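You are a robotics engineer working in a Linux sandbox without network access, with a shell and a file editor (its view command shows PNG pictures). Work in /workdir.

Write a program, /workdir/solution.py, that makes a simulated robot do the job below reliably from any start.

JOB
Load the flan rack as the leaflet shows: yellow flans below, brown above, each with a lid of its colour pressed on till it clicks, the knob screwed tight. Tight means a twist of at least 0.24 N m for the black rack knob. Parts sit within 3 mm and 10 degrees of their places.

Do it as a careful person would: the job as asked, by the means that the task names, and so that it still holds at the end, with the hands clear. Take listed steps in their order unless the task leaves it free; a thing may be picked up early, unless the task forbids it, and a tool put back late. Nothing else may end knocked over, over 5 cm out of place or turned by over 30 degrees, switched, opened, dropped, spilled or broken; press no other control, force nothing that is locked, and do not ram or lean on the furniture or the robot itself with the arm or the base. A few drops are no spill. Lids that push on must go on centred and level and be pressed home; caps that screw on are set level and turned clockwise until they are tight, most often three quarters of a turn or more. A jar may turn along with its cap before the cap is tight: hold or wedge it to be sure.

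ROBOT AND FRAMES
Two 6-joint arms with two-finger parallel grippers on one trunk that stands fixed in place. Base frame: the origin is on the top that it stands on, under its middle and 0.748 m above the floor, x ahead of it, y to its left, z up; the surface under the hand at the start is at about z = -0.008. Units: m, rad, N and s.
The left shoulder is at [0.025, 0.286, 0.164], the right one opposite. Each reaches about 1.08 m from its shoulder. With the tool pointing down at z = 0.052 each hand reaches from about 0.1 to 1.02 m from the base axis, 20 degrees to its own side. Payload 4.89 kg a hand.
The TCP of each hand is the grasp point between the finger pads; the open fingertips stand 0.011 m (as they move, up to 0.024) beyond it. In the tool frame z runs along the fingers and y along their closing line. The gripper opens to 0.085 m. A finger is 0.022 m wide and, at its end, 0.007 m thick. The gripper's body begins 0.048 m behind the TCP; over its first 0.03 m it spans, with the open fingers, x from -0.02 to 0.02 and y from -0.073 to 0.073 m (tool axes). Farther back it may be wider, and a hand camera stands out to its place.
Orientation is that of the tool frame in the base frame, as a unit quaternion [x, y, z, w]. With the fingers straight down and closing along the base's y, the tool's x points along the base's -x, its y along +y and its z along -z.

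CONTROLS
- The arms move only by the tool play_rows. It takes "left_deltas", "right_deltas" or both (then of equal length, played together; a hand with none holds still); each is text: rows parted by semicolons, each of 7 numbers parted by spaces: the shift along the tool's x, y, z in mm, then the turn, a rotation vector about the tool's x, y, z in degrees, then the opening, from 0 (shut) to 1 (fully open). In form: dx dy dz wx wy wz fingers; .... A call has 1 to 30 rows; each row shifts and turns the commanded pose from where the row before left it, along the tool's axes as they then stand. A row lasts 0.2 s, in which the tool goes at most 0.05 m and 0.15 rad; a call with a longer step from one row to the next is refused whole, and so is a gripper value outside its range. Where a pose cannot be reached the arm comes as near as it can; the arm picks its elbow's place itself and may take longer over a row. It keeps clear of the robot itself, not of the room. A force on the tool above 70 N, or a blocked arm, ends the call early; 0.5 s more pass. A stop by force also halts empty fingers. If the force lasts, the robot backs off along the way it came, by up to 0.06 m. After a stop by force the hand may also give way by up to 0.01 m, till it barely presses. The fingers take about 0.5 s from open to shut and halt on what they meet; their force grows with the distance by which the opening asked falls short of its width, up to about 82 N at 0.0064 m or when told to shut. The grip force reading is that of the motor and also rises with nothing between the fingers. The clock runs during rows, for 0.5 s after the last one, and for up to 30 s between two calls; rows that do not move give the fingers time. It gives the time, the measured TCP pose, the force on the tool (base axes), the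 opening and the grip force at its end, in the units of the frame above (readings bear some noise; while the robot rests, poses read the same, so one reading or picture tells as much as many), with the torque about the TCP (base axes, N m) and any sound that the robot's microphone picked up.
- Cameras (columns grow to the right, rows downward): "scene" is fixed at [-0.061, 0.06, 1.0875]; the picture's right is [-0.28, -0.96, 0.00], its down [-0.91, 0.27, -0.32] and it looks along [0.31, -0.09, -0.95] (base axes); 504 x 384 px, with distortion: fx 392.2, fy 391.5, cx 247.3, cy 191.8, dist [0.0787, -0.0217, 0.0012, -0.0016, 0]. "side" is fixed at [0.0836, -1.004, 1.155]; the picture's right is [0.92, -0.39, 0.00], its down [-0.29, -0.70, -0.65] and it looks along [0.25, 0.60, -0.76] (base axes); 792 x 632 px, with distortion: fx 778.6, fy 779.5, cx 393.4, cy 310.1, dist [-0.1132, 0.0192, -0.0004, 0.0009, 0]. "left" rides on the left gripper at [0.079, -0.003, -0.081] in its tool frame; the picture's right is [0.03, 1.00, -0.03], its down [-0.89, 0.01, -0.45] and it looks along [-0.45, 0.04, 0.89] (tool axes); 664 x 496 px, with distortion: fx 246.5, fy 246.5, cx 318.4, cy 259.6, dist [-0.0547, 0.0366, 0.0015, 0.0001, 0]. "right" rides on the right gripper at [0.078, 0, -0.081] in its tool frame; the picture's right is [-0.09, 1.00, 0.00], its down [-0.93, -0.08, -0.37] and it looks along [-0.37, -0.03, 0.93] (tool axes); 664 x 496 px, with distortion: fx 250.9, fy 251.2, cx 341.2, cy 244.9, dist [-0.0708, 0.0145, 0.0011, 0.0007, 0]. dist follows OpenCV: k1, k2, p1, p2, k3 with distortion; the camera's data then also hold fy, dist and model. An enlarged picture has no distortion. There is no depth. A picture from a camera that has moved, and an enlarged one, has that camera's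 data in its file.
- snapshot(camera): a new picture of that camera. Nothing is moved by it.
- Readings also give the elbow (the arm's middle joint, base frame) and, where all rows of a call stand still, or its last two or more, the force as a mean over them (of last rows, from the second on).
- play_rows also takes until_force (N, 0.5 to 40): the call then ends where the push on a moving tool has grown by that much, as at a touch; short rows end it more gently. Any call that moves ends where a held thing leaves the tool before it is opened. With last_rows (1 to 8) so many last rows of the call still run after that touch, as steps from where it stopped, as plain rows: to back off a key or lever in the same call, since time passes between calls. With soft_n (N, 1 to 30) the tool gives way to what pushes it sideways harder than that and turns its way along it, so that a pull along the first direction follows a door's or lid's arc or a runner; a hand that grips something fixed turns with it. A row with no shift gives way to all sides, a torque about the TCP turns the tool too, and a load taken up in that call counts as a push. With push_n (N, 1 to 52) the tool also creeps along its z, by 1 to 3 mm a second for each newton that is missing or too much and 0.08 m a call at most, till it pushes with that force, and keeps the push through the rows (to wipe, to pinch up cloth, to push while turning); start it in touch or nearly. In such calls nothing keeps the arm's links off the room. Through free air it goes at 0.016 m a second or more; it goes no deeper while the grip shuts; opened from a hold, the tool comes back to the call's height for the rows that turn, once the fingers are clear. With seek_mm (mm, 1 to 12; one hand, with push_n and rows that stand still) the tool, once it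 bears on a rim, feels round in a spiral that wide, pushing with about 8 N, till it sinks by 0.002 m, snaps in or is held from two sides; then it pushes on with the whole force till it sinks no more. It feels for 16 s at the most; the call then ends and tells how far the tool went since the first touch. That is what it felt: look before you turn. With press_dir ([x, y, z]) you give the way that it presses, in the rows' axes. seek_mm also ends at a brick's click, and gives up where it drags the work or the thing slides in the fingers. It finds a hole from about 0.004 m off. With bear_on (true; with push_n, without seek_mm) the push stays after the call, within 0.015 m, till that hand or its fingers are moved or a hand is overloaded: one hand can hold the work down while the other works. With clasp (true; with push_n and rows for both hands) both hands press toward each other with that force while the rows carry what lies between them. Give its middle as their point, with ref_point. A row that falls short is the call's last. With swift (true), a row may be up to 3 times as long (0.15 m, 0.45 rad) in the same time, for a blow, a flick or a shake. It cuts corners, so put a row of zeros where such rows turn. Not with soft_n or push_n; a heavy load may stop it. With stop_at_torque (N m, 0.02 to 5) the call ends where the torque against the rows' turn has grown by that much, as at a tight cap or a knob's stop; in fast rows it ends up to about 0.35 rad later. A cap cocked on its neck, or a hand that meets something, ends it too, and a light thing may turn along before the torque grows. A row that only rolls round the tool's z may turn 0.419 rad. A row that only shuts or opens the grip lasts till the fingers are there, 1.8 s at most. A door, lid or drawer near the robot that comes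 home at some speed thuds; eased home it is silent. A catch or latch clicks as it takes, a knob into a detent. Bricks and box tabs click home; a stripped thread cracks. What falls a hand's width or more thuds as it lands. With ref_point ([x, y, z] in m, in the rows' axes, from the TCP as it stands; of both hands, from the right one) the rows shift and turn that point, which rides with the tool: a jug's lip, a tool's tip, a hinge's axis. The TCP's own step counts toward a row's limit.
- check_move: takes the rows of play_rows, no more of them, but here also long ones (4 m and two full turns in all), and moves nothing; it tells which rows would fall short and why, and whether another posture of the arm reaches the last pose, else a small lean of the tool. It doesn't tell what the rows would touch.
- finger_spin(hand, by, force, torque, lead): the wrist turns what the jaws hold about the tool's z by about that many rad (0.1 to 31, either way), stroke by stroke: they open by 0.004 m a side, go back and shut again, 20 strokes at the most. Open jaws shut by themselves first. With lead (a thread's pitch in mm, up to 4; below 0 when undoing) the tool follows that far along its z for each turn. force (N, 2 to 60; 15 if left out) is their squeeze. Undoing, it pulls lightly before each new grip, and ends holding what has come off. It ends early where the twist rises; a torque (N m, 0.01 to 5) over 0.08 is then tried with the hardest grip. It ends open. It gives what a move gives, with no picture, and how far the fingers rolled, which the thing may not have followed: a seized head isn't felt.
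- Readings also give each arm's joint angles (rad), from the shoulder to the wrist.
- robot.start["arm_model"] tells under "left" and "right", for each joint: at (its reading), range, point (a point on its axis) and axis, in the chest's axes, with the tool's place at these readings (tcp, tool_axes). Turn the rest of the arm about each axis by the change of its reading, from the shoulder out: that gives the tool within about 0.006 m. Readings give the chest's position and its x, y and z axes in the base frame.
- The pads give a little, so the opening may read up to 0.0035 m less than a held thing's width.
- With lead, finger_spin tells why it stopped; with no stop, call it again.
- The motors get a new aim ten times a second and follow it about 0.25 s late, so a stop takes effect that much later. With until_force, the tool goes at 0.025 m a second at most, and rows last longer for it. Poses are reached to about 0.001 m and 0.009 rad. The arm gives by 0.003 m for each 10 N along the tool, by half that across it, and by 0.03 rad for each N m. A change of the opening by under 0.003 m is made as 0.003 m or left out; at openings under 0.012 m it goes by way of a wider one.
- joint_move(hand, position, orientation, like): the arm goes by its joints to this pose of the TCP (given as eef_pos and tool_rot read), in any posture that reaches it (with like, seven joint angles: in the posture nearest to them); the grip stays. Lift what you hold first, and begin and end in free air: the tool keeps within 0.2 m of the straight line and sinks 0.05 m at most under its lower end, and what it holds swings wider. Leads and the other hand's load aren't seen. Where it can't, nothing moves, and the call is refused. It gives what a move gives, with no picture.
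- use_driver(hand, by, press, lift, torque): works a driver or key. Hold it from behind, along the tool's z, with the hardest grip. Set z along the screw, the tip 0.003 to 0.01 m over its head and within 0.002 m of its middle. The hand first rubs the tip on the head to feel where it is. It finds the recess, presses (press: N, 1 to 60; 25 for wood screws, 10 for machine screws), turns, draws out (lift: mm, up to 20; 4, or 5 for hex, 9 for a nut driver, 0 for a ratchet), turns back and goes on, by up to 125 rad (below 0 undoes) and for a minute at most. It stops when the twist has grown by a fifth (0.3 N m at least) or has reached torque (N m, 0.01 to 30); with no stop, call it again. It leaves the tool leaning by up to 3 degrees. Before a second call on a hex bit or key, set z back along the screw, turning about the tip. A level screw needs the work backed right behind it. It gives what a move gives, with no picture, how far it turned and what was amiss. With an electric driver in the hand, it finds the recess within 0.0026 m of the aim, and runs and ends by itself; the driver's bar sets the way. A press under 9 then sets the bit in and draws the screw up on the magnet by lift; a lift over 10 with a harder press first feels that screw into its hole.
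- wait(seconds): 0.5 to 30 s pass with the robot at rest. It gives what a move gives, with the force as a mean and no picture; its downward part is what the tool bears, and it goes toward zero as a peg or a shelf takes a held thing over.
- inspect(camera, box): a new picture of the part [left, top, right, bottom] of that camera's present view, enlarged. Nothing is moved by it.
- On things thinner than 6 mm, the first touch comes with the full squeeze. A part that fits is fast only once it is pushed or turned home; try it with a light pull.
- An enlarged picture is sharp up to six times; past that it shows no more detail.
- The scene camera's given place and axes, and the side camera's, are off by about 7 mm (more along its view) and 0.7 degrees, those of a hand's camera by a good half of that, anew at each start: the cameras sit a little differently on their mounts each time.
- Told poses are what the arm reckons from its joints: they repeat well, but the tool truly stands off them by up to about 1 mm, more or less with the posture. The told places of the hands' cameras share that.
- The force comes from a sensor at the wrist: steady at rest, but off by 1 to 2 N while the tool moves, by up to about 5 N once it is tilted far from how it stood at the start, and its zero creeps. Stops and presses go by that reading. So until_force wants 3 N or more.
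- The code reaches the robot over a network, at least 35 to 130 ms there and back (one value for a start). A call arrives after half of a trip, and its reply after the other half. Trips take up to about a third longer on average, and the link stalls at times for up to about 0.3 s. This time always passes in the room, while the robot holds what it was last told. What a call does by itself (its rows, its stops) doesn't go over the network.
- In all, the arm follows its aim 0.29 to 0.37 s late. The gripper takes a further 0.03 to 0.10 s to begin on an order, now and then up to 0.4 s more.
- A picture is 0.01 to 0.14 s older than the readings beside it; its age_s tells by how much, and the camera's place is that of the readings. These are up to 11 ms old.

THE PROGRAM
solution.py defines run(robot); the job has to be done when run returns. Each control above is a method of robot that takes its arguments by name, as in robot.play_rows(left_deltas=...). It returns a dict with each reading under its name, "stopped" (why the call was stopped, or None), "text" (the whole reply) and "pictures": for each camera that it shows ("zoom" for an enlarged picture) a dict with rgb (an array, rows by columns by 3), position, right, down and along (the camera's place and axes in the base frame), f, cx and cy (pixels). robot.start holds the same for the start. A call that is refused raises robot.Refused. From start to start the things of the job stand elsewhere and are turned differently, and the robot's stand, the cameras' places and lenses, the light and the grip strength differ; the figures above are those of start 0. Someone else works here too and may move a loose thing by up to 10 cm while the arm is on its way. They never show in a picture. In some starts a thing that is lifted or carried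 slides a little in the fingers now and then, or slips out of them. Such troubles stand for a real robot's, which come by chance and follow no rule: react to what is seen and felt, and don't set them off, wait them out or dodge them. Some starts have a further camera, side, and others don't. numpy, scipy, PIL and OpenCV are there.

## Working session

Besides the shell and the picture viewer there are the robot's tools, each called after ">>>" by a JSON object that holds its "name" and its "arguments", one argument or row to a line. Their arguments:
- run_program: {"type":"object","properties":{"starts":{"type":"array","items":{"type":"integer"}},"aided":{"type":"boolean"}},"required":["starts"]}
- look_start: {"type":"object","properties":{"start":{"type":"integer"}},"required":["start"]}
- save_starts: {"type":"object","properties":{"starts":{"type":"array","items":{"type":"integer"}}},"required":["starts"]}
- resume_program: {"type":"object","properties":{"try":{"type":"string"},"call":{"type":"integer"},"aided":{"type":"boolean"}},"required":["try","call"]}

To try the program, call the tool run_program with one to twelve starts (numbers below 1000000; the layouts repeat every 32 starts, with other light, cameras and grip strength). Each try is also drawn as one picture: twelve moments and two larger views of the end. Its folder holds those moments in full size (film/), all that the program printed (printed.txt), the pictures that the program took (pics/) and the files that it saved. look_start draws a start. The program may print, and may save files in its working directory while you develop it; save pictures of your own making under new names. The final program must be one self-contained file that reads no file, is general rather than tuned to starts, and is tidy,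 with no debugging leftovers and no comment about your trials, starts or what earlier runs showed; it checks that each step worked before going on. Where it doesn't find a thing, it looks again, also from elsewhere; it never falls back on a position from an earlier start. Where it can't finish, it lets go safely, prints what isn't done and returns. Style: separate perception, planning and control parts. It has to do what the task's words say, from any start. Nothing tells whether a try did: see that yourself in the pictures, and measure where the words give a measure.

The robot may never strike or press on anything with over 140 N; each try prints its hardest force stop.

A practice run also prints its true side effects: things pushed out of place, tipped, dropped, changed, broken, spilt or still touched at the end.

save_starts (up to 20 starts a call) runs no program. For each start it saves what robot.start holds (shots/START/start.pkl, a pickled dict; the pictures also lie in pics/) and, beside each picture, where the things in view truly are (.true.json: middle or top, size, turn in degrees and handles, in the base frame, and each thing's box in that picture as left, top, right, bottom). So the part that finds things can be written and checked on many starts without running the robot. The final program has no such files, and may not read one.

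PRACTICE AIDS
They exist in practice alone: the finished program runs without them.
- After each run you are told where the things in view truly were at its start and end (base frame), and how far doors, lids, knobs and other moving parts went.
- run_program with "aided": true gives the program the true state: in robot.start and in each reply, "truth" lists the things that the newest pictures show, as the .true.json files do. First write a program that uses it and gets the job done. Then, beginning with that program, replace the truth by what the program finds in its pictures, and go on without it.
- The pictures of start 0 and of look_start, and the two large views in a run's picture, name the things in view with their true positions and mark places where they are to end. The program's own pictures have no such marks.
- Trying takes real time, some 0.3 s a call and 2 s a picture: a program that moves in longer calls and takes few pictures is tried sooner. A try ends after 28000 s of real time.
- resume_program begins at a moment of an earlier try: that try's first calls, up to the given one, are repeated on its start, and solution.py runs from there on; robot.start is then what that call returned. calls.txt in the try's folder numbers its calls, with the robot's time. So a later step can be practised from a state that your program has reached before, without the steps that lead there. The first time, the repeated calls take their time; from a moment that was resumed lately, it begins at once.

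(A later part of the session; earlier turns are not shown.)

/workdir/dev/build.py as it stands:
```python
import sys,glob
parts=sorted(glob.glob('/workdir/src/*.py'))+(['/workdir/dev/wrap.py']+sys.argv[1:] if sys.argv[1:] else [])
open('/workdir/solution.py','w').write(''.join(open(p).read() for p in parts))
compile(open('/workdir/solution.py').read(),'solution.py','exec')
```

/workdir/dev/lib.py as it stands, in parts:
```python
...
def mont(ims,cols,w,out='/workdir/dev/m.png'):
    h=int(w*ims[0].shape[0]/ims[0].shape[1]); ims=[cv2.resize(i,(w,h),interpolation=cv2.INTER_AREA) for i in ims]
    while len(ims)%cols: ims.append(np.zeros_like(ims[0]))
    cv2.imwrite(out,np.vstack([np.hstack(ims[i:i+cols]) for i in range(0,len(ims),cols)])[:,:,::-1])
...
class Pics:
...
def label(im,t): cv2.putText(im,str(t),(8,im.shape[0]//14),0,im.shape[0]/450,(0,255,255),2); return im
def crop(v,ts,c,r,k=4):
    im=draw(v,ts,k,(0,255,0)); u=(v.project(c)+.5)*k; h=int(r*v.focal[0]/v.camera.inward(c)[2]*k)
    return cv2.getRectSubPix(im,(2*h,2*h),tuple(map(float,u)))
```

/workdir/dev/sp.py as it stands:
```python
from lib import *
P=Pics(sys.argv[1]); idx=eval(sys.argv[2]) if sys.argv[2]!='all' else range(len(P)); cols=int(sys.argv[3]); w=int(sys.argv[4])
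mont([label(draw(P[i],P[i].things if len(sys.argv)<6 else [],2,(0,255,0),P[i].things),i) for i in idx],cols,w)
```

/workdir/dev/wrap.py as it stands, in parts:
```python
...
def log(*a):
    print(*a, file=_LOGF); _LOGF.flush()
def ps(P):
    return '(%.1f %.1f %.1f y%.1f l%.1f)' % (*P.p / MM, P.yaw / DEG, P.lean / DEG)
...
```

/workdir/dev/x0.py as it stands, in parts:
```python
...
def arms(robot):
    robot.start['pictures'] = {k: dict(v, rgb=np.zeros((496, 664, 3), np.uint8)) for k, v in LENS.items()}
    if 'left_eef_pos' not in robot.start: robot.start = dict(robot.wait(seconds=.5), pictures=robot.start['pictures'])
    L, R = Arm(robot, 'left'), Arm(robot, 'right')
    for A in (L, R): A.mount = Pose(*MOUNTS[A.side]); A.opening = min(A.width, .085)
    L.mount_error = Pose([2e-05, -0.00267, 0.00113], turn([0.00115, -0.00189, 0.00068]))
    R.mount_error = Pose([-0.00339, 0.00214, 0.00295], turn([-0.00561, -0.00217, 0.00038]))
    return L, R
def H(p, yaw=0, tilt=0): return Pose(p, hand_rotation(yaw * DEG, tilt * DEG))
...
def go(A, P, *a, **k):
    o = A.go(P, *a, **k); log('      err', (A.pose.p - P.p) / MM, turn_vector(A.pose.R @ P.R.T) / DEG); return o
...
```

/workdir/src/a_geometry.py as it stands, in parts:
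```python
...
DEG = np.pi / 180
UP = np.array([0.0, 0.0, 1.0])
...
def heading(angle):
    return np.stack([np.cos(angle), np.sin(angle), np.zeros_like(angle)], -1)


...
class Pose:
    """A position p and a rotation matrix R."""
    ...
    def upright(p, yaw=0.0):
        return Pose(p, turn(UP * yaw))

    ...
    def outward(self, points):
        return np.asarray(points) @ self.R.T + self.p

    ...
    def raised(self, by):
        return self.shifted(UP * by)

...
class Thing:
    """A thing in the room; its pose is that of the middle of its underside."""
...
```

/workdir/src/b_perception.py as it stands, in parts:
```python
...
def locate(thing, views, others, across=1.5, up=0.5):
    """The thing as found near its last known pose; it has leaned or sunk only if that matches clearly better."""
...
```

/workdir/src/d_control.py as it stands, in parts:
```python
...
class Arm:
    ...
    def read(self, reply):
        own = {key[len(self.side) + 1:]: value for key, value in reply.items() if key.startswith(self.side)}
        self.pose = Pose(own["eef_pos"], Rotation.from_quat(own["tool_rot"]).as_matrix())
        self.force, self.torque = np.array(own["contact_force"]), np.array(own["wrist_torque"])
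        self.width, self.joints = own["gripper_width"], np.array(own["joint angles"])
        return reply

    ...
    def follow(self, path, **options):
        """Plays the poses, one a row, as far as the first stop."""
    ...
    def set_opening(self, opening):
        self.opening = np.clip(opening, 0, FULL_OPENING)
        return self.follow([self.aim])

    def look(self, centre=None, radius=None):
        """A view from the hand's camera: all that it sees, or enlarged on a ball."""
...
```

```bash
cd /workdir && cut -c1-320 runs/015_start0/dev.txt | grep -v '   err'; cd dev; python sp.py 015 all 3 500
```

```text
#65 t264  right=5 (200.9 -93.1 168.7 y-46.2 t0.3) F [ 0.1 -0.2  0. ] T [0.05 0.02 0.01] w50.9 g0   
#66 pic 0 right f421
#67 t266  right=1 (200.5 -93.6 168.9 y-46.2 t0.2) F [0.9 0.8 0.2] T [-0.15 -0.02  0.08] w33.8 g81   
#68 t268  right=5 push_n=25 (200.5 -93.6 168.9 y-46.2 t0.3) F [-5.2 -5.9 24.9] T [ 0.06  0.31 -0.04] w33.8 g81   
#69 t270  right=4 push_n=25 (200.5 -93.6 168.9 y-49.9 t0.2) F [-5.2 -4.9 24.6] T [-0.09  0.08  0.22] w33.8 g82   
#70 t271  right=4 push_n=25 (200.5 -93.2 168.9 y-53.7 t0.2) F [-2.1 -5.5 23.4] T [ 0.42  0.95 -0.11] w33.8 g81   
#71 t273  right=4 push_n=25 (200.5 -92.0 168.8 y-57.9 t0.3) F [-5.7  0.  23.2] T [-0.17  0.63  0.12] w33.8 g81   
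#72 t274  right=4 push_n=25 (200.6 -91.9 168.8 y-61.5 t0.2) F [-8.1 -1.3 24.8] T [-0.13  0.14  0.35] w33.8 g81   
#73 pic 1 right f324
#74 t276  right=4 push_n=25 (200.6 -91.7 168.8 y-65.4 t0.3) F [-9.5 -2.  28.7] T [-0.2   0.05  0.52] w33.8 g82   
#75 t278  right=4 push_n=25 (200.4 -91.5 169.0 y-69.1 t0.3) F [-8.5 -1.6 27.7] T [-0.18 -0.16  0.58] w33.8 g82   
#76 t279  right=4 push_n=25 (200.3 -91.4 168.9 y-72.9 t0.3) F [-4.4  2.5 21.6] T [0.15 0.37 0.52] w33.8 g82   
#77 t281  right=4 push_n=25 (201.9 -91.1 168.6 y-77.9 t0.3) F [ 1.7  1.5 22.3] T [-0.17  0.61 -0.25] w33.8 g81   
#78 pic 2 right f324
#79 t283  right=4 push_n=25 (202.6 -90.7 169.0 y-81.9 t0.3) F [ 3.1  6.6 13.6] T [ 0.34 -0.23 -0.22] w33.8 g81   
#80 t284  right=4 push_n=25 (203.6 -91.9 168.7 y-85.7 t0.2) F [ 5.8 -4.7 26.3] T [-0.08  0.12 -0.01] w33.8 g81   
#81 t286  right=4 push_n=25 (202.9 -92.5 168.8 y-89.5 t0.3) F [ 4.  -1.6 21.8] T [-0.49  0.03  0.67] w33.8 g81   
#82 t287  right=4 push_n=25 (202.6 -92.0 168.8 y-93.6 t0.4) F [-1.7 -5.3 30.3] T [ 0.43  0.01 -0.22] w33.8 g81   
#83 pic 3 right f324
#84 t289  right=4 push_n=25 (203.2 -91.8 168.7 y-98.1 t0.3) F [-4.4 -4.6 32. ] T [-0.8  -1.18 -0.38] w33.8 g81   
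#85 t291  right=4 push_n=25 (203.1 -91.4 168.7 y-101.6 t0.3) F [ 6.  -1.2 21.6] T [ 0.66 -0.1   0.34] w33.8 g80   
#86 t292  right=1 (203.1 -91.4 168.7 y-101.8 t0.3) F [-0.1 -0.2 -0.1] T [ 0.04 -0.01  0.01] w50.5 g0   
#87 t294  right=2 (201.2 -92.7 208.4 y-102.3 t0.3) F [-0.5  0.  -0.4] T [ 0.   -0.07 -0.01] w50.5 g0   
#88 pic 4 right f560
```

View /workdir/dev/m.png

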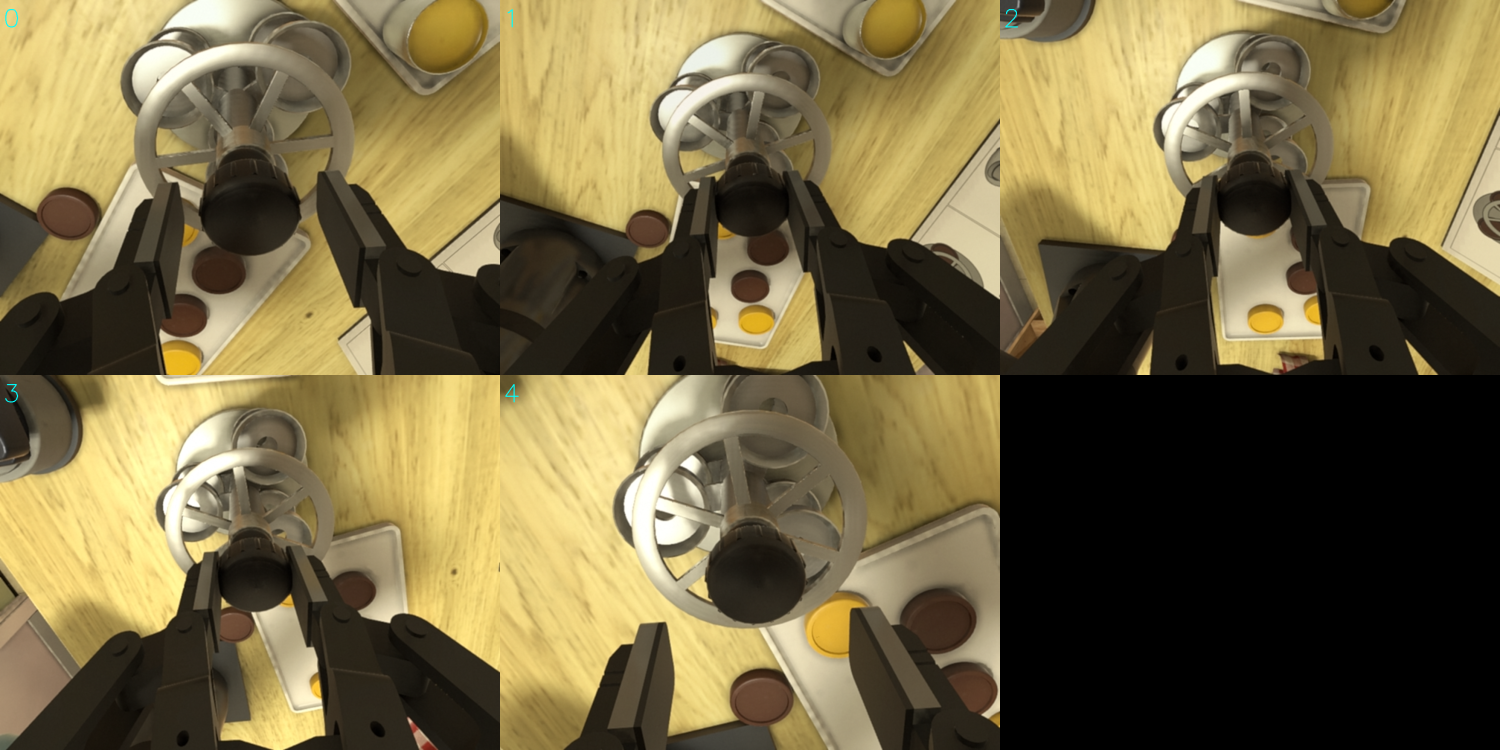

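```bash
cd /workdir/dev && cat > x9.py <<'EOF'
@spied
def run(robot):
    _ST['n'] = 64
    L, R = arms(robot); R.opening = .05
    g = H([.2007, -.0934, .132 + .0369], -46)
    go(R, g, .02, settle=2)
    R.set_opening(.028)
    def rows(*rr, **k): return R.read(robot.play_rows(right_deltas='; '.join('0 0 %f 0 0 %f %f' % (a, b, R.opening / .085) for a, b in rr), **k))
    for i in range(3): rows((0, 0))
    for i in range(4): rows((0, 2), (0, 0))
    rows((2, 0), (2, 0), (2, 0), (0, 0), (0, 0))
    for i in range(3): rows((0, 0))
    log(robot.wait(seconds=1)['text'])
    for i in range(7): rows((0, 2), (0, 0)); rows((0, 0))
    R.opening = 0
    for i in range(3): rows((0, 0))
    R.aim = R.pose
    R.set_opening(.05)
    go(R, R.aim.raised(.05))
EOF
cd ..; python dev/build.py dev/x0.py dev/x9.py
```

```text
(no output)
```

>>> {"name": "resume_program", "arguments": {
  "try": "014_start0",
  "call": 64
}}

```text
start 0: the program ran to its end; ended at 302 s after 33 calls; force stops 0; side effects: none; picture: runs/016_start0/film.png
truly, at the start (base frame, m): rack foot middle [0.203, -0.091, 0.068], turned 105.0 degrees; three-cup tier middle [0.462, 0.255, 0.02], turned -86.0 degrees; three-cup tier middle [0.574, -0.408, 0.02], turned -52.0 degrees; egg flan middle [0.205, 0.262, 0.019], turned 29.0 degrees; egg flan middle [0.281, 0.122, 0.019], turned -82.0 degrees; egg flan middle [0.28, 0.024, 0.019], turned 142.0 degrees; coffee flan middle [0.295, 0.266, 0.019], turned 0.0 degrees; coffee flan middle [0.186, 0.176, 0.019], turned -45.0 degrees; coffee flan middle [0.186, 0.075, 0.019], turned 97.0 degrees; spoked lid guard middle [0.412, -0.04, 0.001], turned -81.0 degrees; yellow flan lid middle [0.289, -0.437, 0.004], turned -125.0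 degrees; yellow flan lid middle [0.372, -0.404, 0.004], turned 75.0 degrees; yellow flan lid middle [0.244, -0.24, 0.004], turned -85.0 degrees; brown flan lid middle [0.33, -0.338, 0.004], turned -141.0 degrees; brown flan lid middle [0.163, -0.299, -0.002], turned -7.0 degrees; brown flan lid middle [0.319, -0.259, 0.004], turned 110.0 degrees
truly, at the end (base frame, m): rack foot middle [0.205, -0.091, 0.068], turned 101.0 degrees; three-cup tier middle [0.213, -0.099, 0.031], turned -139.0 degrees; three-cup tier middle [0.209, -0.079, 0.086], turned -19.0 degrees; egg flan middle [0.205, 0.262, 0.019], turned 29.0 degrees; egg flan middle [0.281, 0.122, 0.019], turned -82.0 degrees; egg flan middle [0.28, 0.024, 0.019], turned 142.0 degrees; coffee flan middle [0.295, 0.266, 0.019], turned 0.0 degrees; coffee flan middle [0.186, 0.176, 0.019], turned -45.0 degrees; coffee flan middle [0.186, 0.075, 0.019], turned 97.0 degrees; spoked lid guard middle [0.205, -0.09, 0.123], turned -79.0 degrees; yellow flan lid middle [0.289, -0.437, 0.004], turned -125.0 degrees; yellow flan lid middle [0.372, -0.404, 0.004], turned 75.0 degrees; yellow flan lid middle [0.244, -0.24, 0.004], turned -85.0 degrees; brown flan lid middle [0.33, -0.338, 0.004], turned -141.0 degrees; brown flan lid middle [0.163, -0.299, -0.002], turned -7.0 degrees; brown flan lid middle [0.319, -0.259, 0.004], turned 110.0 degrees
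```

```bash
cd /workdir && cut -c1-320 runs/016_start0/dev.txt | grep -v '   err' | grep -v '^left\|^chest'
```

```text
#65 t264  right=5 (200.9 -93.5 168.5 y-46.2 t0.3) F [ 0.1  0.  -0.2] T [0.   0.01 0.01] w50.9 g0   
#66 t266  right=1 (200.8 -93.6 168.8 y-46.2 t0.3) F [0.5 0.5 0. ] T [-0.02  0.25 -0.05] w33.8 g48   
#67 t267  right=1 (200.8 -93.6 168.8 y-46.2 t0.3) F [1.7 0.2 0.2] T [0.08 0.06 0.04] w33.8 g48   
#68 t268  right=1 (200.9 -93.6 168.8 y-46.2 t0.3) F [-0.6 -1.4  1.2] T [ 0.16 -0.16  0.05] w33.8 g48   
#69 t269  right=1 (200.8 -93.6 168.8 y-46.2 t0.3) F [1.1 0.6 0.2] T [-0.04  0.01 -0.01] w33.8 g48   
#70 t270  right=2 (200.8 -93.6 168.8 y-48.0 t0.3) F [1.1 0.5 0.2] T [0.   0.09 0.17] w33.8 g48   
#71 t271  right=2 (200.8 -93.6 168.8 y-49.8 t0.3) F [ 0.8 -0.1  0.9] T [-0.02  0.01  0.13] w33.8 g48   
#72 t273  right=2 (200.8 -93.4 168.8 y-51.8 t0.1) F [ 1.3 -0.9  0.1] T [0.26 0.32 0.04] w33.8 g48   
#73 t274  right=2 (200.9 -93.4 168.8 y-54.0 t0.3) F [1.2 1.6 0. ] T [ 0.08 -0.07  0.06] w33.8 g48   
#74 t276  right=5 (201.0 -93.0 168.8 y-54.3 t0.1) F [-4.2 -4.1 17.9] T [ 0.28  0.56 -0.1 ] w33.8 g49   
#75 t277  right=1 (201.0 -93.1 168.8 y-54.3 t0.1) F [-4.  -1.8 15.3] T [-0.12  0.01  0.23] w33.8 g48   
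#76 t278  right=1 (201.0 -93.0 168.8 y-54.3 t0.1) F [-1.7 -2.8 16. ] T [-0.2  -0.05 -0.17] w33.8 g48   
#77 t279  right=1 (201.0 -93.0 168.8 y-54.3 t0.1) F [-3.5 -3.8 16.7] T [ 0.29  0.5  -0.13] w33.8 g49   
#78 t280 wait seconds=1 (201.0 -93.0 168.8 y-54.3 t0.1) F [-4.4 -3.5 17.5] T [-0.24 -0.55  0.15] w33.8 g49   
t: 280.2
right_eef_pos: [0.201, -0.093, 0.1688]
right_tool_rot: [0.456, 0.89, 0.0, -0.001]
right_contact_force: [-4.4, -3.5, 17.5]
right_mean force: [-3.22, -2.77, 16.03]
right_wrist_torque: [-0.24, -0.55, 0.15]
right_gripper_width: 0.0338
right_grasp_force: 48.7
right_joint angles: [0.777, -0.309, 0.0, 2.295, 1.986, 1.569, 1.721]
right_elbow: [-0.0368, -0.5051, 0.569]
#79 t281  right=2 (200.8 -92.4 168.8 y-55.9 t0.1) F [-1.2 -3.9 16.4] T [ 0.16  0.4  -0.14] w33.8 g48   
#80 t282  right=1 (200.9 -92.4 168.7 y-56.2 t0.1) F [-6.  -2.3 18.4] T [-0.15  0.11  0.01] w33.8 g48   
#81 t284  right=2 (200.8 -92.4 168.7 y-58.0 t0.2) F [ 0.  -0.5 15.3] T [ 0.19  0.71 -0.03] w33.8 g48   
#82 t285  right=1 (200.8 -92.4 168.7 y-58.2 t0.1) F [-1.3  0.6 14.4] T [-0.41 -0.31  0.13] w33.8 g48   
#83 t286  right=2 (200.9 -92.4 168.7 y-59.8 t0.2) F [-4.  -0.1 16.2] T [ 0.08 -0.13  0.23] w33.8 g48   
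#84 t287  right=1 (200.9 -92.4 168.7 y-60.1 t0.3) F [-5.4 -1.7 19.2] T [ 0.33 -0.22  0.1 ] w33.8 g49   
#85 t288  right=2 (201.0 -92.0 168.7 y-62.0 t0.3) F [-0.4  0.8 13.6] T [-0.11  0.63 -0.09] w33.8 g48   
#86 t289  right=1 (201.0 -92.0 168.8 y-62.3 t0.3) F [ 0.4  4.2 10.1] T [-0.19  0.01 -0.07] w33.8 g49   
#87 t290  right=2 (201.1 -91.7 168.6 y-63.8 t0.1) F [ 1.   0.9 17. ] T [-0.05  0.67  0.17] w33.8 g48   
#88 t291  right=1 (201.3 -91.6 168.6 y-64.0 t0.2) F [-2.9 -0.1 17.9] T [ 0.14 -0.45  0.  ] w33.8 g48   
#89 t292  right=2 (202.0 -91.7 168.5 y-65.8 t0.2) F [ 2.   2.2 13.3] T [ 0.26  0.34 -0.03] w33.8 g48   
#90 t293  right=1 (202.4 -91.8 168.5 y-66.1 t0.3) F [ 1.8  2.1 14.2] T [-0.39 -0.21  0.35] w33.8 g48   
#91 t295  right=2 (202.5 -92.0 168.5 y-67.8 t0.1) F [ 2.2  2.  13.2] T [0.18 0.06 0.43] w33.8 g48   
#92 t296  right=1 (202.8 -92.3 168.6 y-68.1 t0.1) F [ 4.2  1.8 13.9] T [-0.29  0.05  0.04] w33.8 g48   
#93 t297  right=1 (202.9 -92.2 168.7 y-68.0 t0.3) F [ 5.1  1.6 12.2] T [-0.63 -0.28  0.3 ] w33.8 g80   
#94 t298  right=1 (203.1 -92.1 168.8 y-68.0 t0.4) F [ 4.2 -3.2 19.1] T [ 0.53  0.5  -0.08] w33.8 g80   
#95 t299  right=1 (203.2 -92.1 168.9 y-68.0 t0.6) F [ 6.   1.8 13.1] T [-0.71 -0.3   0.39] w33.8 g80   
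#96 t301  right=1 (203.9 -91.8 168.7 y-68.0 t0.4) F [ 0.  -0.5 -0.1] T [0.08 0.   0.01] w50.5 g0   
#97 t302  right=2 (201.6 -93.0 212.3 y-68.0 t0.0) F [-0.2 -0.5 -0.5] T [ 0.08  0.   -0.01] w50.5 g0   
```

```bash
cd /workdir/dev && cat > x9.py <<'EOF'
@spied
def run(robot):
    _ST['n'] = 64
    L, R = arms(robot); R.opening = .05
    g = H([.2007, -.0934, .132 + .0369], -46)
    go(R, g, .02, settle=2)
    G = [Thing('guard', Pose.upright([.201, -.0925, .114], 46 * DEG), 1.022)]
    def yaw():
        v = R.look(G[0].pose.p, .06); G[0] = locate(G[0], [v], []); log('   guard', ps(G[0].pose), G[0].score)
    def rows(*rr, **k): return R.read(robot.play_rows(right_deltas='; '.join('0 0 %f 0 0 %f %f' % (a, b, R.opening / .085) for a, b in rr), **k))
    def mean():
        X = np.array([[*o['right_contact_force'], *o['right_wrist_torque']] for o in (robot.r.wait(seconds=.5) for i in range(12))])
        log('   mean', X.mean(0), 'sd', X.std(0))
    yaw()
    R.set_opening(.0305); mean()
    rows(*[(0, 0)] * 5, push_n=20); mean()
    rows(*[(0, 2)] * 20, push_n=20, stop_at_torque=.3); mean(); yaw()
    for i in range(4):
        rows(*[(0, 2)] * 3, push_n=20); mean(); yaw()
    R.opening = 0
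    rows(*[(0, 0)] * 8, push_n=50); mean()
    for i in range(4):
        rows(*[(0, 4)] * 3, push_n=50); mean(); yaw()
    R.aim = R.pose
    R.set_opening(.05)
    go(R, R.aim.raised(.05))
EOF
cd ..; python dev/build.py dev/x0.py dev/x9.py
```

```text
(no output)
```

>>> {"name": "resume_program", "arguments": {
  "try": "014_start0",
  "call": 64
}}

```text
start 0: the program ran to its end; ended at 453 s after 169 calls; force stops 0; side effects: none; picture: runs/017_start0/film.png
truly, at the start (base frame, m): rack foot middle [0.203, -0.091, 0.068], turned 105.0 degrees; three-cup tier middle [0.462, 0.255, 0.02], turned -86.0 degrees; three-cup tier middle [0.574, -0.408, 0.02], turned -52.0 degrees; egg flan middle [0.205, 0.262, 0.019], turned 29.0 degrees; egg flan middle [0.281, 0.122, 0.019], turned -82.0 degrees; egg flan middle [0.28, 0.024, 0.019], turned 142.0 degrees; coffee flan middle [0.295, 0.266, 0.019], turned 0.0 degrees; coffee flan middle [0.186, 0.176, 0.019], turned -45.0 degrees; coffee flan middle [0.186, 0.075, 0.019], turned 97.0 degrees; spoked lid guard middle [0.412, -0.04, 0.001], turned -81.0 degrees; yellow flan lid middle [0.289, -0.437, 0.004], turned -125.0 degrees; yellow flan lid middle [0.372, -0.404, 0.004], turned 75.0 degrees; yellow flan lid middle [0.244, -0.24, 0.004], turned -85.0 degrees; brown flan lid middle [0.33, -0.338, 0.004], turned -141.0 degrees; brown flan lid middle [0.163, -0.299, -0.002], turned -7.0 degrees; brown flan lid middle [0.319, -0.259, 0.004], turned 110.0 degrees
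truly, at the end (base frame, m): rack foot middle [0.206, -0.089, 0.068], turned 92.0 degrees; three-cup tier middle [0.212, -0.099, 0.031], turned -148.0 degrees; three-cup tier middle [0.212, -0.078, 0.086], turned -28.0 degrees; egg flan middle [0.205, 0.262, 0.019], turned 29.0 degrees; egg flan middle [0.281, 0.122, 0.019], turned -82.0 degrees; egg flan middle [0.28, 0.024, 0.019], turned 142.0 degrees; coffee flan middle [0.295, 0.266, 0.019], turned 0.0 degrees; coffee flan middle [0.186, 0.176, 0.019], turned -45.0 degrees; coffee flan middle [0.186, 0.075, 0.019], turned 97.0 degrees; spoked lid guard middle [0.206, -0.088, 0.123], turned -88.0 degrees; yellow flan lid middle [0.289, -0.437, 0.004], turned -125.0 degrees; yellow flan lid middle [0.372, -0.404, 0.004], turned 75.0 degrees; yellow flan lid middle [0.244, -0.24, 0.004], turned -85.0 degrees; brown flan lid middle [0.33, -0.338, 0.004], turned -141.0 degrees; brown flan lid middle [0.163, -0.299, -0.002], turned -7.0 degrees; brown flan lid middle [0.319, -0.259, 0.004], turned 110.0 degrees
```

```bash
cd /workdir && cut -c1-320 runs/017_start0/dev.txt | grep -v '   err\| pic ' | grep -v '^left\|^chest'
```

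```text
#65 t264  right=5 (200.9 -93.5 168.5 y-46.2 t0.3) F [ 0.1  0.  -0.2] T [0.   0.01 0.01] w50.9 g0   
   guard (200.4 -92.3 114.6 y46.6 l0.0) 0.4701571747574492
#67 t266  right=1 (200.8 -93.6 168.8 y-46.2 t0.3) F [0.8 0.5 0.1] T [-0.11  0.17 -0.04] w33.8 g31   
   mean [-0.02 -0.21  0.93  0.02  0.02  0.02] sd [0.84 0.87 0.79 0.07 0.13 0.05]
#68 t281  right=5 push_n=20 (200.9 -93.5 168.8 y-46.2 t0.1) F [-2.5 -4.2 18.4] T [-0.12  0.17  0.01] w33.8 g31   
   mean [-3.36 -4.17 19.13 -0.09  0.18  0.01] sd [0.83 0.93 1.34 0.11 0.05 0.03]
#69 t298  right=20 push_n=20 stop_at_torque=0.3 (200.9 -93.4 168.7 y-57.2 t0.2) F [-0.8 -0.7  2.8] T [ 0.37  0.07 -0.26] w33.8 g31 STOP<row 7 (right hand): the torque grew by the amount asked; the commanded pose is now the measured one>  
   mean [-0.31  1.06  0.32  0.03  0.04 -0.04] sd [0.93 1.   0.95 0.15 0.2  0.04]
   guard (200.0 -92.0 114.6 y46.8 l0.0) 0.4710957038733128
#71 t313  right=3 push_n=20 (200.9 -93.1 168.7 y-62.4 t0.3) F [-2.1 -3.4 20.4] T [0.02 0.6  0.31] w33.8 g31   
   mean [-4.83 -3.32 20.97 -0.06  0.03  0.1 ] sd [0.67 0.92 1.07 0.21 0.39 0.21]
   guard (200.6 -91.6 114.5 y46.1 l0.0) 0.484829725412224
#73 t328  right=3 push_n=20 (201.0 -92.8 168.4 y-67.8 t0.4) F [-4.6 -0.5 20.4] T [-0.07 -0.15  0.61] w33.8 g31   
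   mean [-4.33 -1.07 20.43 -0.01  0.01  0.17] sd [1.17 1.23 1.99 0.19 0.36 0.21]
   guard (200.6 -91.3 114.6 y46.2 l0.0) 0.4808432687406312
#75 t343  right=3 push_n=20 (200.9 -92.2 168.2 y-73.6 t0.3) F [-3.5 -0.5 17.9] T [ 0.02 -0.09  0.61] w33.8 g31   
   mean [-3.66  0.38 17.89  0.02  0.03  0.15] sd [1.47 1.31 1.4  0.18 0.39 0.2 ]
   guard (200.8 -90.4 114.4 y44.8 l0.0) 0.47390401319970177
#77 t359  right=3 push_n=20 (201.7 -92.3 168.2 y-79.4 t0.3) F [-0.8 -2.6 21.9] T [-0.05  0.31  0.83] w33.8 g31   
   mean [-0.27 -1.55 19.52  0.04  0.13  0.1 ] sd [0.9  1.12 1.71 0.17 0.44 0.31]
   guard (201.5 -90.6 114.5 y43.2 l0.0) 0.4891352353055236
#79 t375  right=8 push_n=50 (201.8 -91.7 167.5 y-80.8 t0.4) F [-5.1 -2.1 45.5] T [-0.53 -1.07 -0.47] w33.8 g78   
   mean [-8.97 -0.62 50.42 -0.28  0.19  0.23] sd [4.33 2.59 5.97 0.58 0.59 0.5 ]
#80 t390  right=3 push_n=50 (202.3 -89.8 166.9 y-91.1 t0.6) F [-8.3  2.3 52.9] T [-0.12 -0.66  1.1 ] w33.8 g78   
   mean [-3.91  5.63 48.34  0.09  0.64  0.18] sd [3.81 2.57 4.87 0.51 0.63 0.4 ]
   guard (202.3 -88.1 114.4 y40.1 l0.0) 0.507307573668458
#82 t405  right=3 push_n=50 (202.6 -89.4 166.5 y-102.9 t0.8) F [-5.6  2.4 51.2] T [-0.57 -1.06  0.64] w33.8 g78   
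   mean [-4.48  5.09 49.6  -0.46  0.2   0.51] sd [2.66 3.34 4.75 0.23 0.49 0.34]
   guard (203.5 -87.8 114.3 y38.0 l0.0) 0.46679925361930935
#84 t421  right=3 push_n=50 (203.3 -89.3 166.1 y-114.6 t0.6) F [-1.1 -1.1 53.4] T [0.52 0.96 1.64] w34.6 g78   
   mean [-0.47  1.42 47.13 -0.34 -0.27  0.37] sd [1.85 1.61 1.32 0.75 0.78 0.6 ]
   guard (204.9 -88.0 114.4 y36.2 l0.0) 0.45650097298987785
#86 t436  right=3 push_n=50 (203.4 -90.7 164.2 y-126.3 t0.9) F [ 0.3 -4.6 49.4] T [1.13 0.   1.01] w34.6 g78   
   mean [ 0.53  0.65 47.63 -0.02  0.01  0.59] sd [2.06 1.33 1.83 0.72 0.73 0.78]
   guard (205.4 -88.7 114.6 y32.0 l0.0) 0.46277096934876644
#88 t451  right=1 (203.7 -91.0 162.3 y-128.6 t0.8) F [-0.1 -0.4 -0.7] T [ 0.08  0.01 -0.01] w50.5 g0   
#89 t453  right=2 (201.8 -93.0 193.9 y-129.2 t0.3) F [ 0.1 -0.3 -0.6] T [ 0.05  0.03 -0.01] w50.5 g0   
```

```bash
cd /workdir/dev && cat > t10.py <<'EOF'
from lib import *
P=Pics('017'); ims=[]
for i in range(len(P)):
    v=P[i]; im=crop(v,[],v.hand.outward([0,0,.016]),.026,6)
    ims.append(label((255*(im/255.)**.45).astype(np.uint8),i))
mont(ims,5,380)
EOF
python t10.py
```

```text
(no output)
```

View /workdir/dev/m.png

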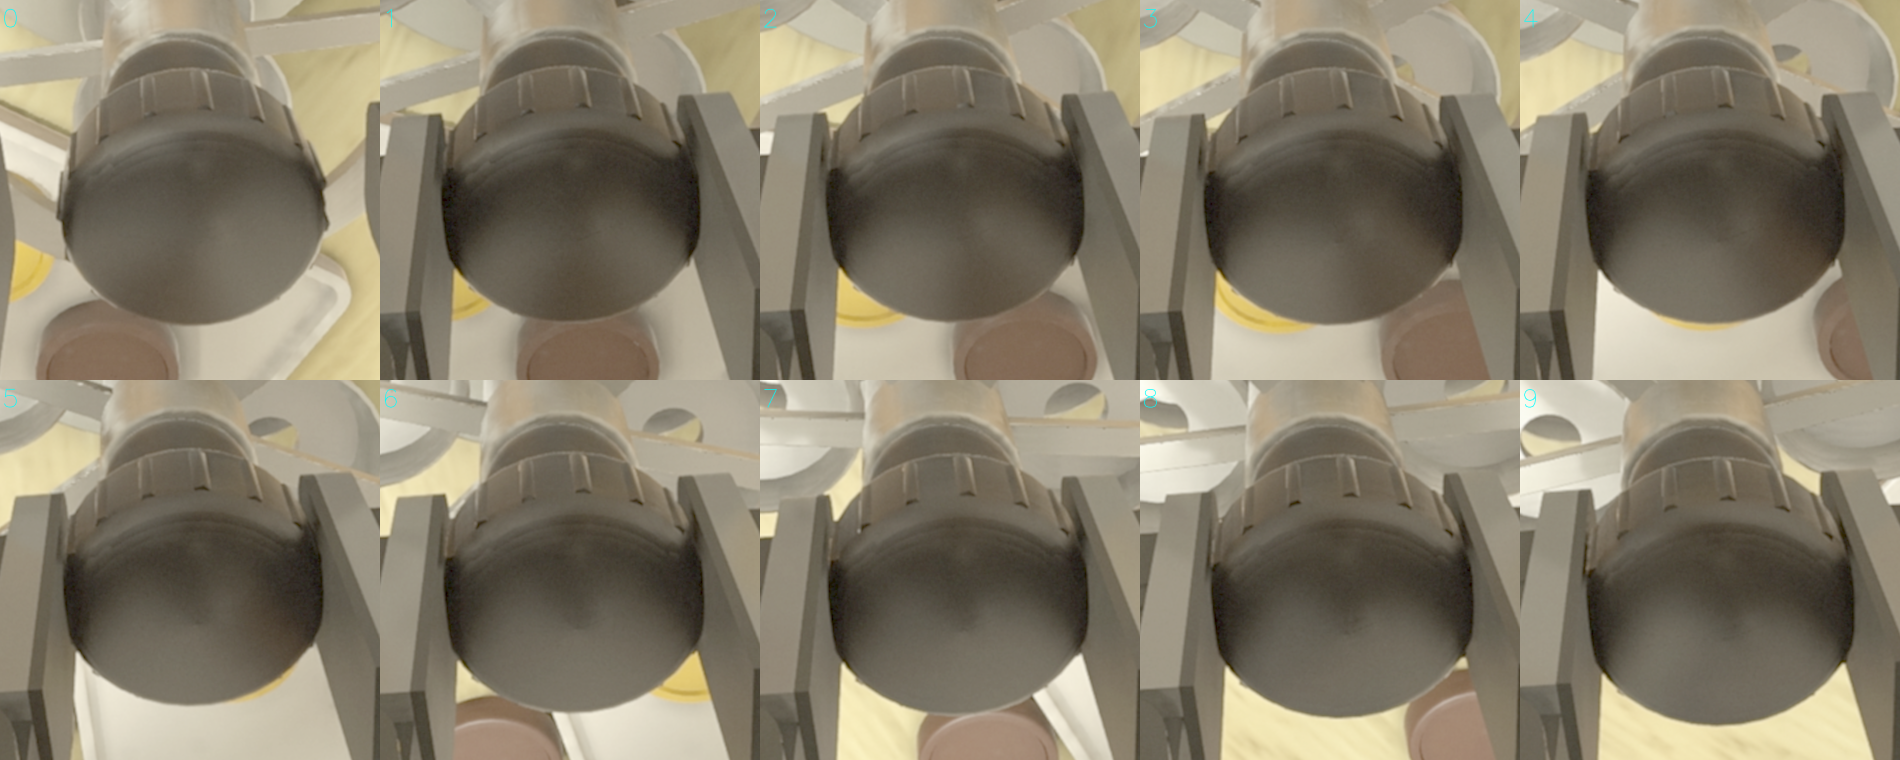

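```bash
cd /workdir/dev && cat > x9.py <<'EOF'
@spied
def run(robot):
    _ST['n'] = 64
    L, R = arms(robot); R.opening = .05
    g = H([.2007, -.0934, .132 + .0369], -80)
    go(R, g.raised(.05)); go(R, g, .02, settle=2)
    G = [Thing('guard', Pose.upright([.201, -.0925, .114], 46 * DEG), 1.022)]
    def yaw():
        v = R.look(G[0].pose.p, .06); G[0] = locate(G[0], [v], []); log('   guard', ps(G[0].pose), G[0].score)
    def rows(*rr, **k): return R.read(robot.play_rows(right_deltas='; '.join('0 0 %f 0 0 %f %f' % (a, b, R.opening / .085) for a, b in rr), **k))
    def mean():
        X = np.array([[*o['right_contact_force'], *o['right_wrist_torque']] for o in (robot.r.wait(seconds=.5) for i in range(5))])
        log('   Tz', X[:, 5])
    L.opening = 0
    tip = np.array([.2007, -.0934, Z0 + .0108 + .0055]) + heading(16 * DEG) * .046
    h = H(tip, 16, 30) @ Pose([0, 0, -.0245])
    go(L, H([.42, .1, .2], 16, 30)); go(L, h @ Pose([0, 0, -.12])); go(L, h @ Pose([0, 0, -.008]), .02, settle=2)
    L.follow([L.aim] * 10, push_n=25, bear_on=True, press_dir=(h.R.T @ -UP).tolist())
    yaw()
    R.set_opening(.0305); mean()
    for i in range(10):
        rows((0, 3)); mean()
        if i % 3 == 0: yaw()
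    R.aim = R.pose
    R.set_opening(.05)
    go(R, R.aim.raised(.05))
    L.aim = L.pose; go(L, h @ Pose([0, 0, -.12]))
EOF
cd ..; python dev/build.py dev/x0.py dev/x9.py
```

```text
(no output)
```

>>> {"name": "resume_program", "arguments": {
  "try": "014_start0",
  "call": 64
}}

```text
start 0: the program ran to its end; ended at 355 s after 80 calls; force stops 0; side effects: none; picture: runs/018_start0/film.png
truly, at the start (base frame, m): rack foot middle [0.203, -0.091, 0.068], turned 105.0 degrees; three-cup tier middle [0.462, 0.255, 0.02], turned -86.0 degrees; three-cup tier middle [0.574, -0.408, 0.02], turned -52.0 degrees; egg flan middle [0.205, 0.262, 0.019], turned 29.0 degrees; egg flan middle [0.281, 0.122, 0.019], turned -82.0 degrees; egg flan middle [0.28, 0.024, 0.019], turned 142.0 degrees; coffee flan middle [0.295, 0.266, 0.019], turned 0.0 degrees; coffee flan middle [0.186, 0.176, 0.019], turned -45.0 degrees; coffee flan middle [0.186, 0.075, 0.019], turned 97.0 degrees; spoked lid guard middle [0.412, -0.04, 0.001], turned -81.0 degrees; yellow flan lid middle [0.289, -0.437, 0.004], turned -125.0 degrees; yellow flan lid middle [0.372, -0.404, 0.004], turned 75.0 degrees; yellow flan lid middle [0.244, -0.24, 0.004], turned -85.0 degrees; brown flan lid middle [0.33, -0.338, 0.004], turned -141.0 degrees; brown flan lid middle [0.163, -0.299, -0.002], turned -7.0 degrees; brown flan lid middle [0.319, -0.259, 0.004], turned 110.0 degrees
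truly, at the end (base frame, m): rack foot middle [0.201, -0.091, 0.068], turned 104.0 degrees; three-cup tier middle [0.209, -0.099, 0.031], turned -136.0 degrees; three-cup tier middle [0.204, -0.079, 0.086], turned -16.0 degrees; egg flan middle [0.205, 0.262, 0.019], turned 29.0 degrees; egg flan middle [0.281, 0.122, 0.019], turned -82.0 degrees; egg flan middle [0.28, 0.024, 0.019], turned 142.0 degrees; coffee flan middle [0.295, 0.266, 0.019], turned 0.0 degrees; coffee flan middle [0.186, 0.176, 0.019], turned -45.0 degrees; coffee flan middle [0.186, 0.075, 0.019], turned 97.0 degrees; spoked lid guard middle [0.201, -0.09, 0.123], turned -76.0 degrees; yellow flan lid middle [0.289, -0.437, 0.004], turned -125.0 degrees; yellow flan lid middle [0.372, -0.404, 0.004], turned 75.0 degrees; yellow flan lid middle [0.244, -0.24, 0.004], turned -85.0 degrees; brown flan lid middle [0.33, -0.338, 0.004], turned -141.0 degrees; brown flan lid middle [0.163, -0.299, -0.002], turned -7.0 degrees; brown flan lid middle [0.319, -0.259, 0.004], turned 110.0 degrees
```

```bash
cd /workdir && cut -c1-260 runs/018_start0/dev.txt | grep -v '   err\| pic ' | grep -v '^left\|^chest'
```

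```text
#65 t264  right=5 (200.7 -93.3 218.8 y-80.0 t0.1) F [ 0.  -0.2  0.3] T [0.05 0.   0.  ] w50.9 g0   
#66 t266  right=5 (200.7 -93.8 168.8 y-80.0 t0.1) F [-0.6  0.   0. ] T [ 0.01 -0.07  0.01] w50.9 g0   
#67 t268  left=7 (420.1 99.9 200.0 y16.0 t29.9) F [-0.4  0.8  0.7] T [-0.11 -0.1   0.1 ] w0.0 g66   
#68 t270  left=5 (314.4 -60.9 133.5 y15.9 t29.8) F [-0.2 -0.2  0.5] T [ 0.01 -0.04  0.03] w0.0 g66   
#69 t272  left=8 (262.6 -76.3 37.4 y16.1 t31.5) F [6.5 1.9 3.6] T [-0.25  0.9   0.05] w0.0 g65   
#70 t275  left=10 push_n=25 bear_on=True press_dir=[-0.5   0.    0.87] (261.8 -76.0 29.7 y16.0 t31.4) F [ 0.5  6.8 25.3] T [-0.06  0.81  0.05] w0.0 g72   
   guard (200.6 -92.0 114.4 y46.9 l0.0) 0.47477009442686036
#72 t277  right=1 (200.7 -93.4 170.1 y-80.2 t0.3) F [-1.  -1.4  2.8] T [ 0.13 -0.07 -0.08] w35.0 g31   
   Tz [-0.1  -0.03  0.14  0.13  0.1 ]
#73 t284  right=1 (200.6 -93.4 170.1 y-82.8 t0.3) F [-0.8 -0.3  5.6] T [-0.02 -0.01  0.22] w35.0 g30   
   Tz [-0.1   0.14 -0.06 -0.04  0.12]
   guard (200.5 -92.3 114.4 y46.7 l0.0) 0.4492642690569183
#75 t291  right=1 (200.6 -93.4 170.1 y-85.9 t0.3) F [ 0.3 -2.7  7.9] T [0.25 0.81 0.06] w35.0 g30   
   Tz [ 0.05  0.06  0.1   0.15 -0.06]
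#76 t297  right=1 (200.6 -93.4 170.0 y-88.7 t0.3) F [ 1.7 -1.1  3.8] T [0.06 0.81 0.11] w35.0 g30   
   Tz [-0.27 -0.03  0.13  0.31 -0.12]
#77 t304  right=1 (200.6 -93.4 170.0 y-91.6 t0.3) F [2.6 0.6 1.7] T [-0.1   0.07  0.  ] w35.0 g30   
   Tz [ 0.36  0.31 -0.09  0.01  0.3 ]
   guard (200.5 -92.1 114.4 y46.5 l0.0) 0.4361984673396571
#79 t311  right=1 (200.6 -93.3 170.0 y-94.1 t0.2) F [ 0.4 -1.   3.3] T [0.27 0.1  0.34] w34.6 g30   
   Tz [ 0.09 -0.06  0.22 -0.07  0.14]
#80 t317  right=1 (200.4 -92.8 170.0 y-97.1 t0.2) F [-1.5 -0.6  4.1] T [ 0.31 -0.06  0.55] w34.6 g29   
   Tz [0.38 0.52 0.42 0.41 0.29]
#81 t324  right=1 (200.7 -93.0 170.1 y-100.0 t0.2) F [-2.   3.1  2.1] T [ 0.22 -0.52  0.49] w34.6 g30   
   Tz [0.55 0.39 0.35 0.22 0.16]
   guard (200.8 -91.4 114.5 y45.0 l0.0) 0.3932459568318457
#83 t331  right=1 (200.6 -92.7 170.0 y-102.7 t0.1) F [-0.8  3.5  2.3] T [ 0.02 -0.05  0.73] w34.6 g30   
   Tz [0.32 0.44 0.23 0.33 0.14]
#84 t338  right=1 (200.4 -91.8 170.0 y-105.8 t0.2) F [-0.9  4.1  5.8] T [-0.03  0.22  0.81] w34.6 g29   
   Tz [0.7  0.35 0.41 0.18 0.35]
#85 t344  right=1 (200.7 -91.9 170.1 y-108.6 t0.1) F [-2.7  2.5  5. ] T [-0.01  0.02  0.88] w35.0 g30   
   Tz [0.67 0.46 0.32 0.41 0.29]
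   guard (200.9 -90.6 114.4 y44.0 l0.0) 0.3871786698938577
#87 t352  right=1 (199.2 -91.5 169.4 y-109.7 t0.2) F [-3.4  0.2 -0.7] T [-0.02  0.04 -0.02] w50.2 g0   
#88 t354  right=2 (201.0 -93.5 218.9 y-110.4 t0.2) F [ 0.   0.2 -0.3] T [-0.01  0.03  0.  ] w50.5 g0   
#89 t355  left=3 (310.7 -60.9 126.8 y16.1 t28.7) F [-0.7  0.6  0.3] T [-0.09 -0.12  0.06] w0.0 g65   
```

```bash
cd /workdir/dev && cat t8.py t9.py; python - <<'EOF'
import cv2,numpy as np
a=cv2.imread('m0.png'); b=cv2.imread('m1.png'); print(a.shape); cv2.imwrite('m.png',np.vstack([a,b]))
EOF
```

```text
from lib import *
ims=[]
for s in (0,17,19):
    V,z=survey(s); sc=truth(s)[0].scale
    t,=scan(V['right'],'tray',np.array([.28,-.28,z]),(.35,.35),3*MM)
    b,=scan(V['left'],'basket',np.array([.3,.5,z]),(.3,.25),3*MM)
    l,=scan(V['left']+V['right'],'leaflet',np.array([.52,0,z]),(.4,.4),5*MM)
    print(s,sc,ps(b.pose),b.score,ps(l.pose),l.score)
    for th,vs,ax,half,span,zs in ((t,V['right'],0,145,60,np.arange(0,24,.5)),(t,V['right'],1,100,90,np.arange(0,24,.5)),(b,V['left'],0,137,40,np.arange(40,136,2)),(b,V['left'],1,92,70,np.arange(40,136,2))):
        u=np.concatenate([-half+np.arange(-25,25,.5),half+np.arange(-25,25,.5)]); H=[]
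        for h in zs[::-1]:
            G=np.zeros((15,len(u),3)); G[...,ax]=u; G[...,1-ax]=np.linspace(-span,span,15)[:,None]; G[...,2]=h; G=th.pose.outward(G*MM)
            num=0;den=1e-9
            for v in vs:
                g=np.linalg.norm(np.gradient(v.sample(v.tones,v.project(G)),axis=1),axis=2); m=v.sees(G); num+=(np.sqrt(g)*m).sum(0); den+=m.sum(0)
            H.append(num/den)
        H=np.array(H); H[:,99:101]=0; im=cv2.resize(cv2.applyColorMap((H/H.max()*255).astype(np.uint8),cv2.COLORMAP_VIRIDIS)[:,:,::-1],(800,192))
        for k in range(0,800,40): im[:6+10*(k%400==200),k]=255
        ims.append(im)
mont(ims,2,800)
from lib import *
S=1.024
P=Pics('012'); Q=Pics('011'); N=Pics('009'); F=Pics('008'); A=Pics('007')
def bundle(name,circs,samples):
    circs=[list(c) for c in circs]; V=[[R[i] for i in ii] for R,ii,p in samples]; pos=[np.array(p) for R,ii,p in samples]
    for it in range(4):
        SHAPES['all']=Shape([circle(r,z,sd,spacing=1) for r,z,sd in circs])
        pos=[fit([Thing('all',Pose(p),S)],v,slack(1.5,0),blur=.8*MM)[0].pose.p for p,v in zip(pos,V)]
        out=[]
        for c in circs:
            SHAPES['one']=Shape([circle(c[0],0,c[2],spacing=1)])
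            f=[fit([Thing('one',Pose(p+UP*c[1]*MM*S),S)],v,slack(0,.5,0,0,.02),blur=.4*MM)[0] for p,v in zip(pos,V)]
            r=[c[0]*t.scale/S for t in f]; z=[(t.pose.p[2]-p[2])/MM/S for t,p in zip(f,pos)]
            c[0],c[1]=np.median(r),np.median(z); out.append([c[0],np.std(r),c[1],np.std(z),np.mean([t.score for t in f])])
    print(name); print(np.array(out))
bundle('lid',[(27,10.5,-1),(27.4,.3,1),(22.9,11.5,0),(22,9.9,-1)],[(P,(0,1),(.319,-.2595,-.002)),(P,(4,5),(.3298,-.3374,-.002)),(Q,(36,37),(.1627,-.2994,-.0078)),(Q,(12,13),(.288,-.4366,-.002)),(N,(2,3),(.2437,-.2399,-.002)),(N,(9,10),(.3715,-.4036,-.002))])
bundle('knob',[(16.4,27.3,-1),(16.9,14.1,1)],[(P,(8,9,10,17,18),(.3773,-.1346,-.0078))])
bundle('flan',[(24.4,41.3,1),(24.4,41.3,-1),(20.5,.5,1),(23.5,37.5,-1)],[(F,(1,2),(.28,.0238,-.002)),(F,(6,7),(.2808,.1217,-.002)),(F,(11,12),(.2051,.2609,-.002))])
bundle('foot',[(66.4,10.6,0),(67.5,4.6,1),(2.9,147.7,0)],[(A,(0,1,2),(.2026,-.0914,-.008))])
K=Thing('knob',Pose([.3773,-.1346,-.0078]),S)
for i in (8,10,18):
    v=P[i]; d=unit((v.camera.p-K.pose.p)*[1,1,0]); r=np.arange(8,15,.1); pr=v.sample(v.tones,v.project(K.pose.p+d*r[:,None]*MM*S)).mean(1); print('base',r[np.diff(pr).argmax()])
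V=[A[i] for i in range(3)]
for yaw in (65,75,85):
    t=fit([Thing(k,Pose.upright([.2026,-.0914,-.008],yaw*DEG),1.015) for k in('foot','post')],V,slack(2,1.5,0,10,.02),blur=1.5*MM)[0]; print(ps(t.pose),t.scale,t.score)
(652, 2000, 3)
```

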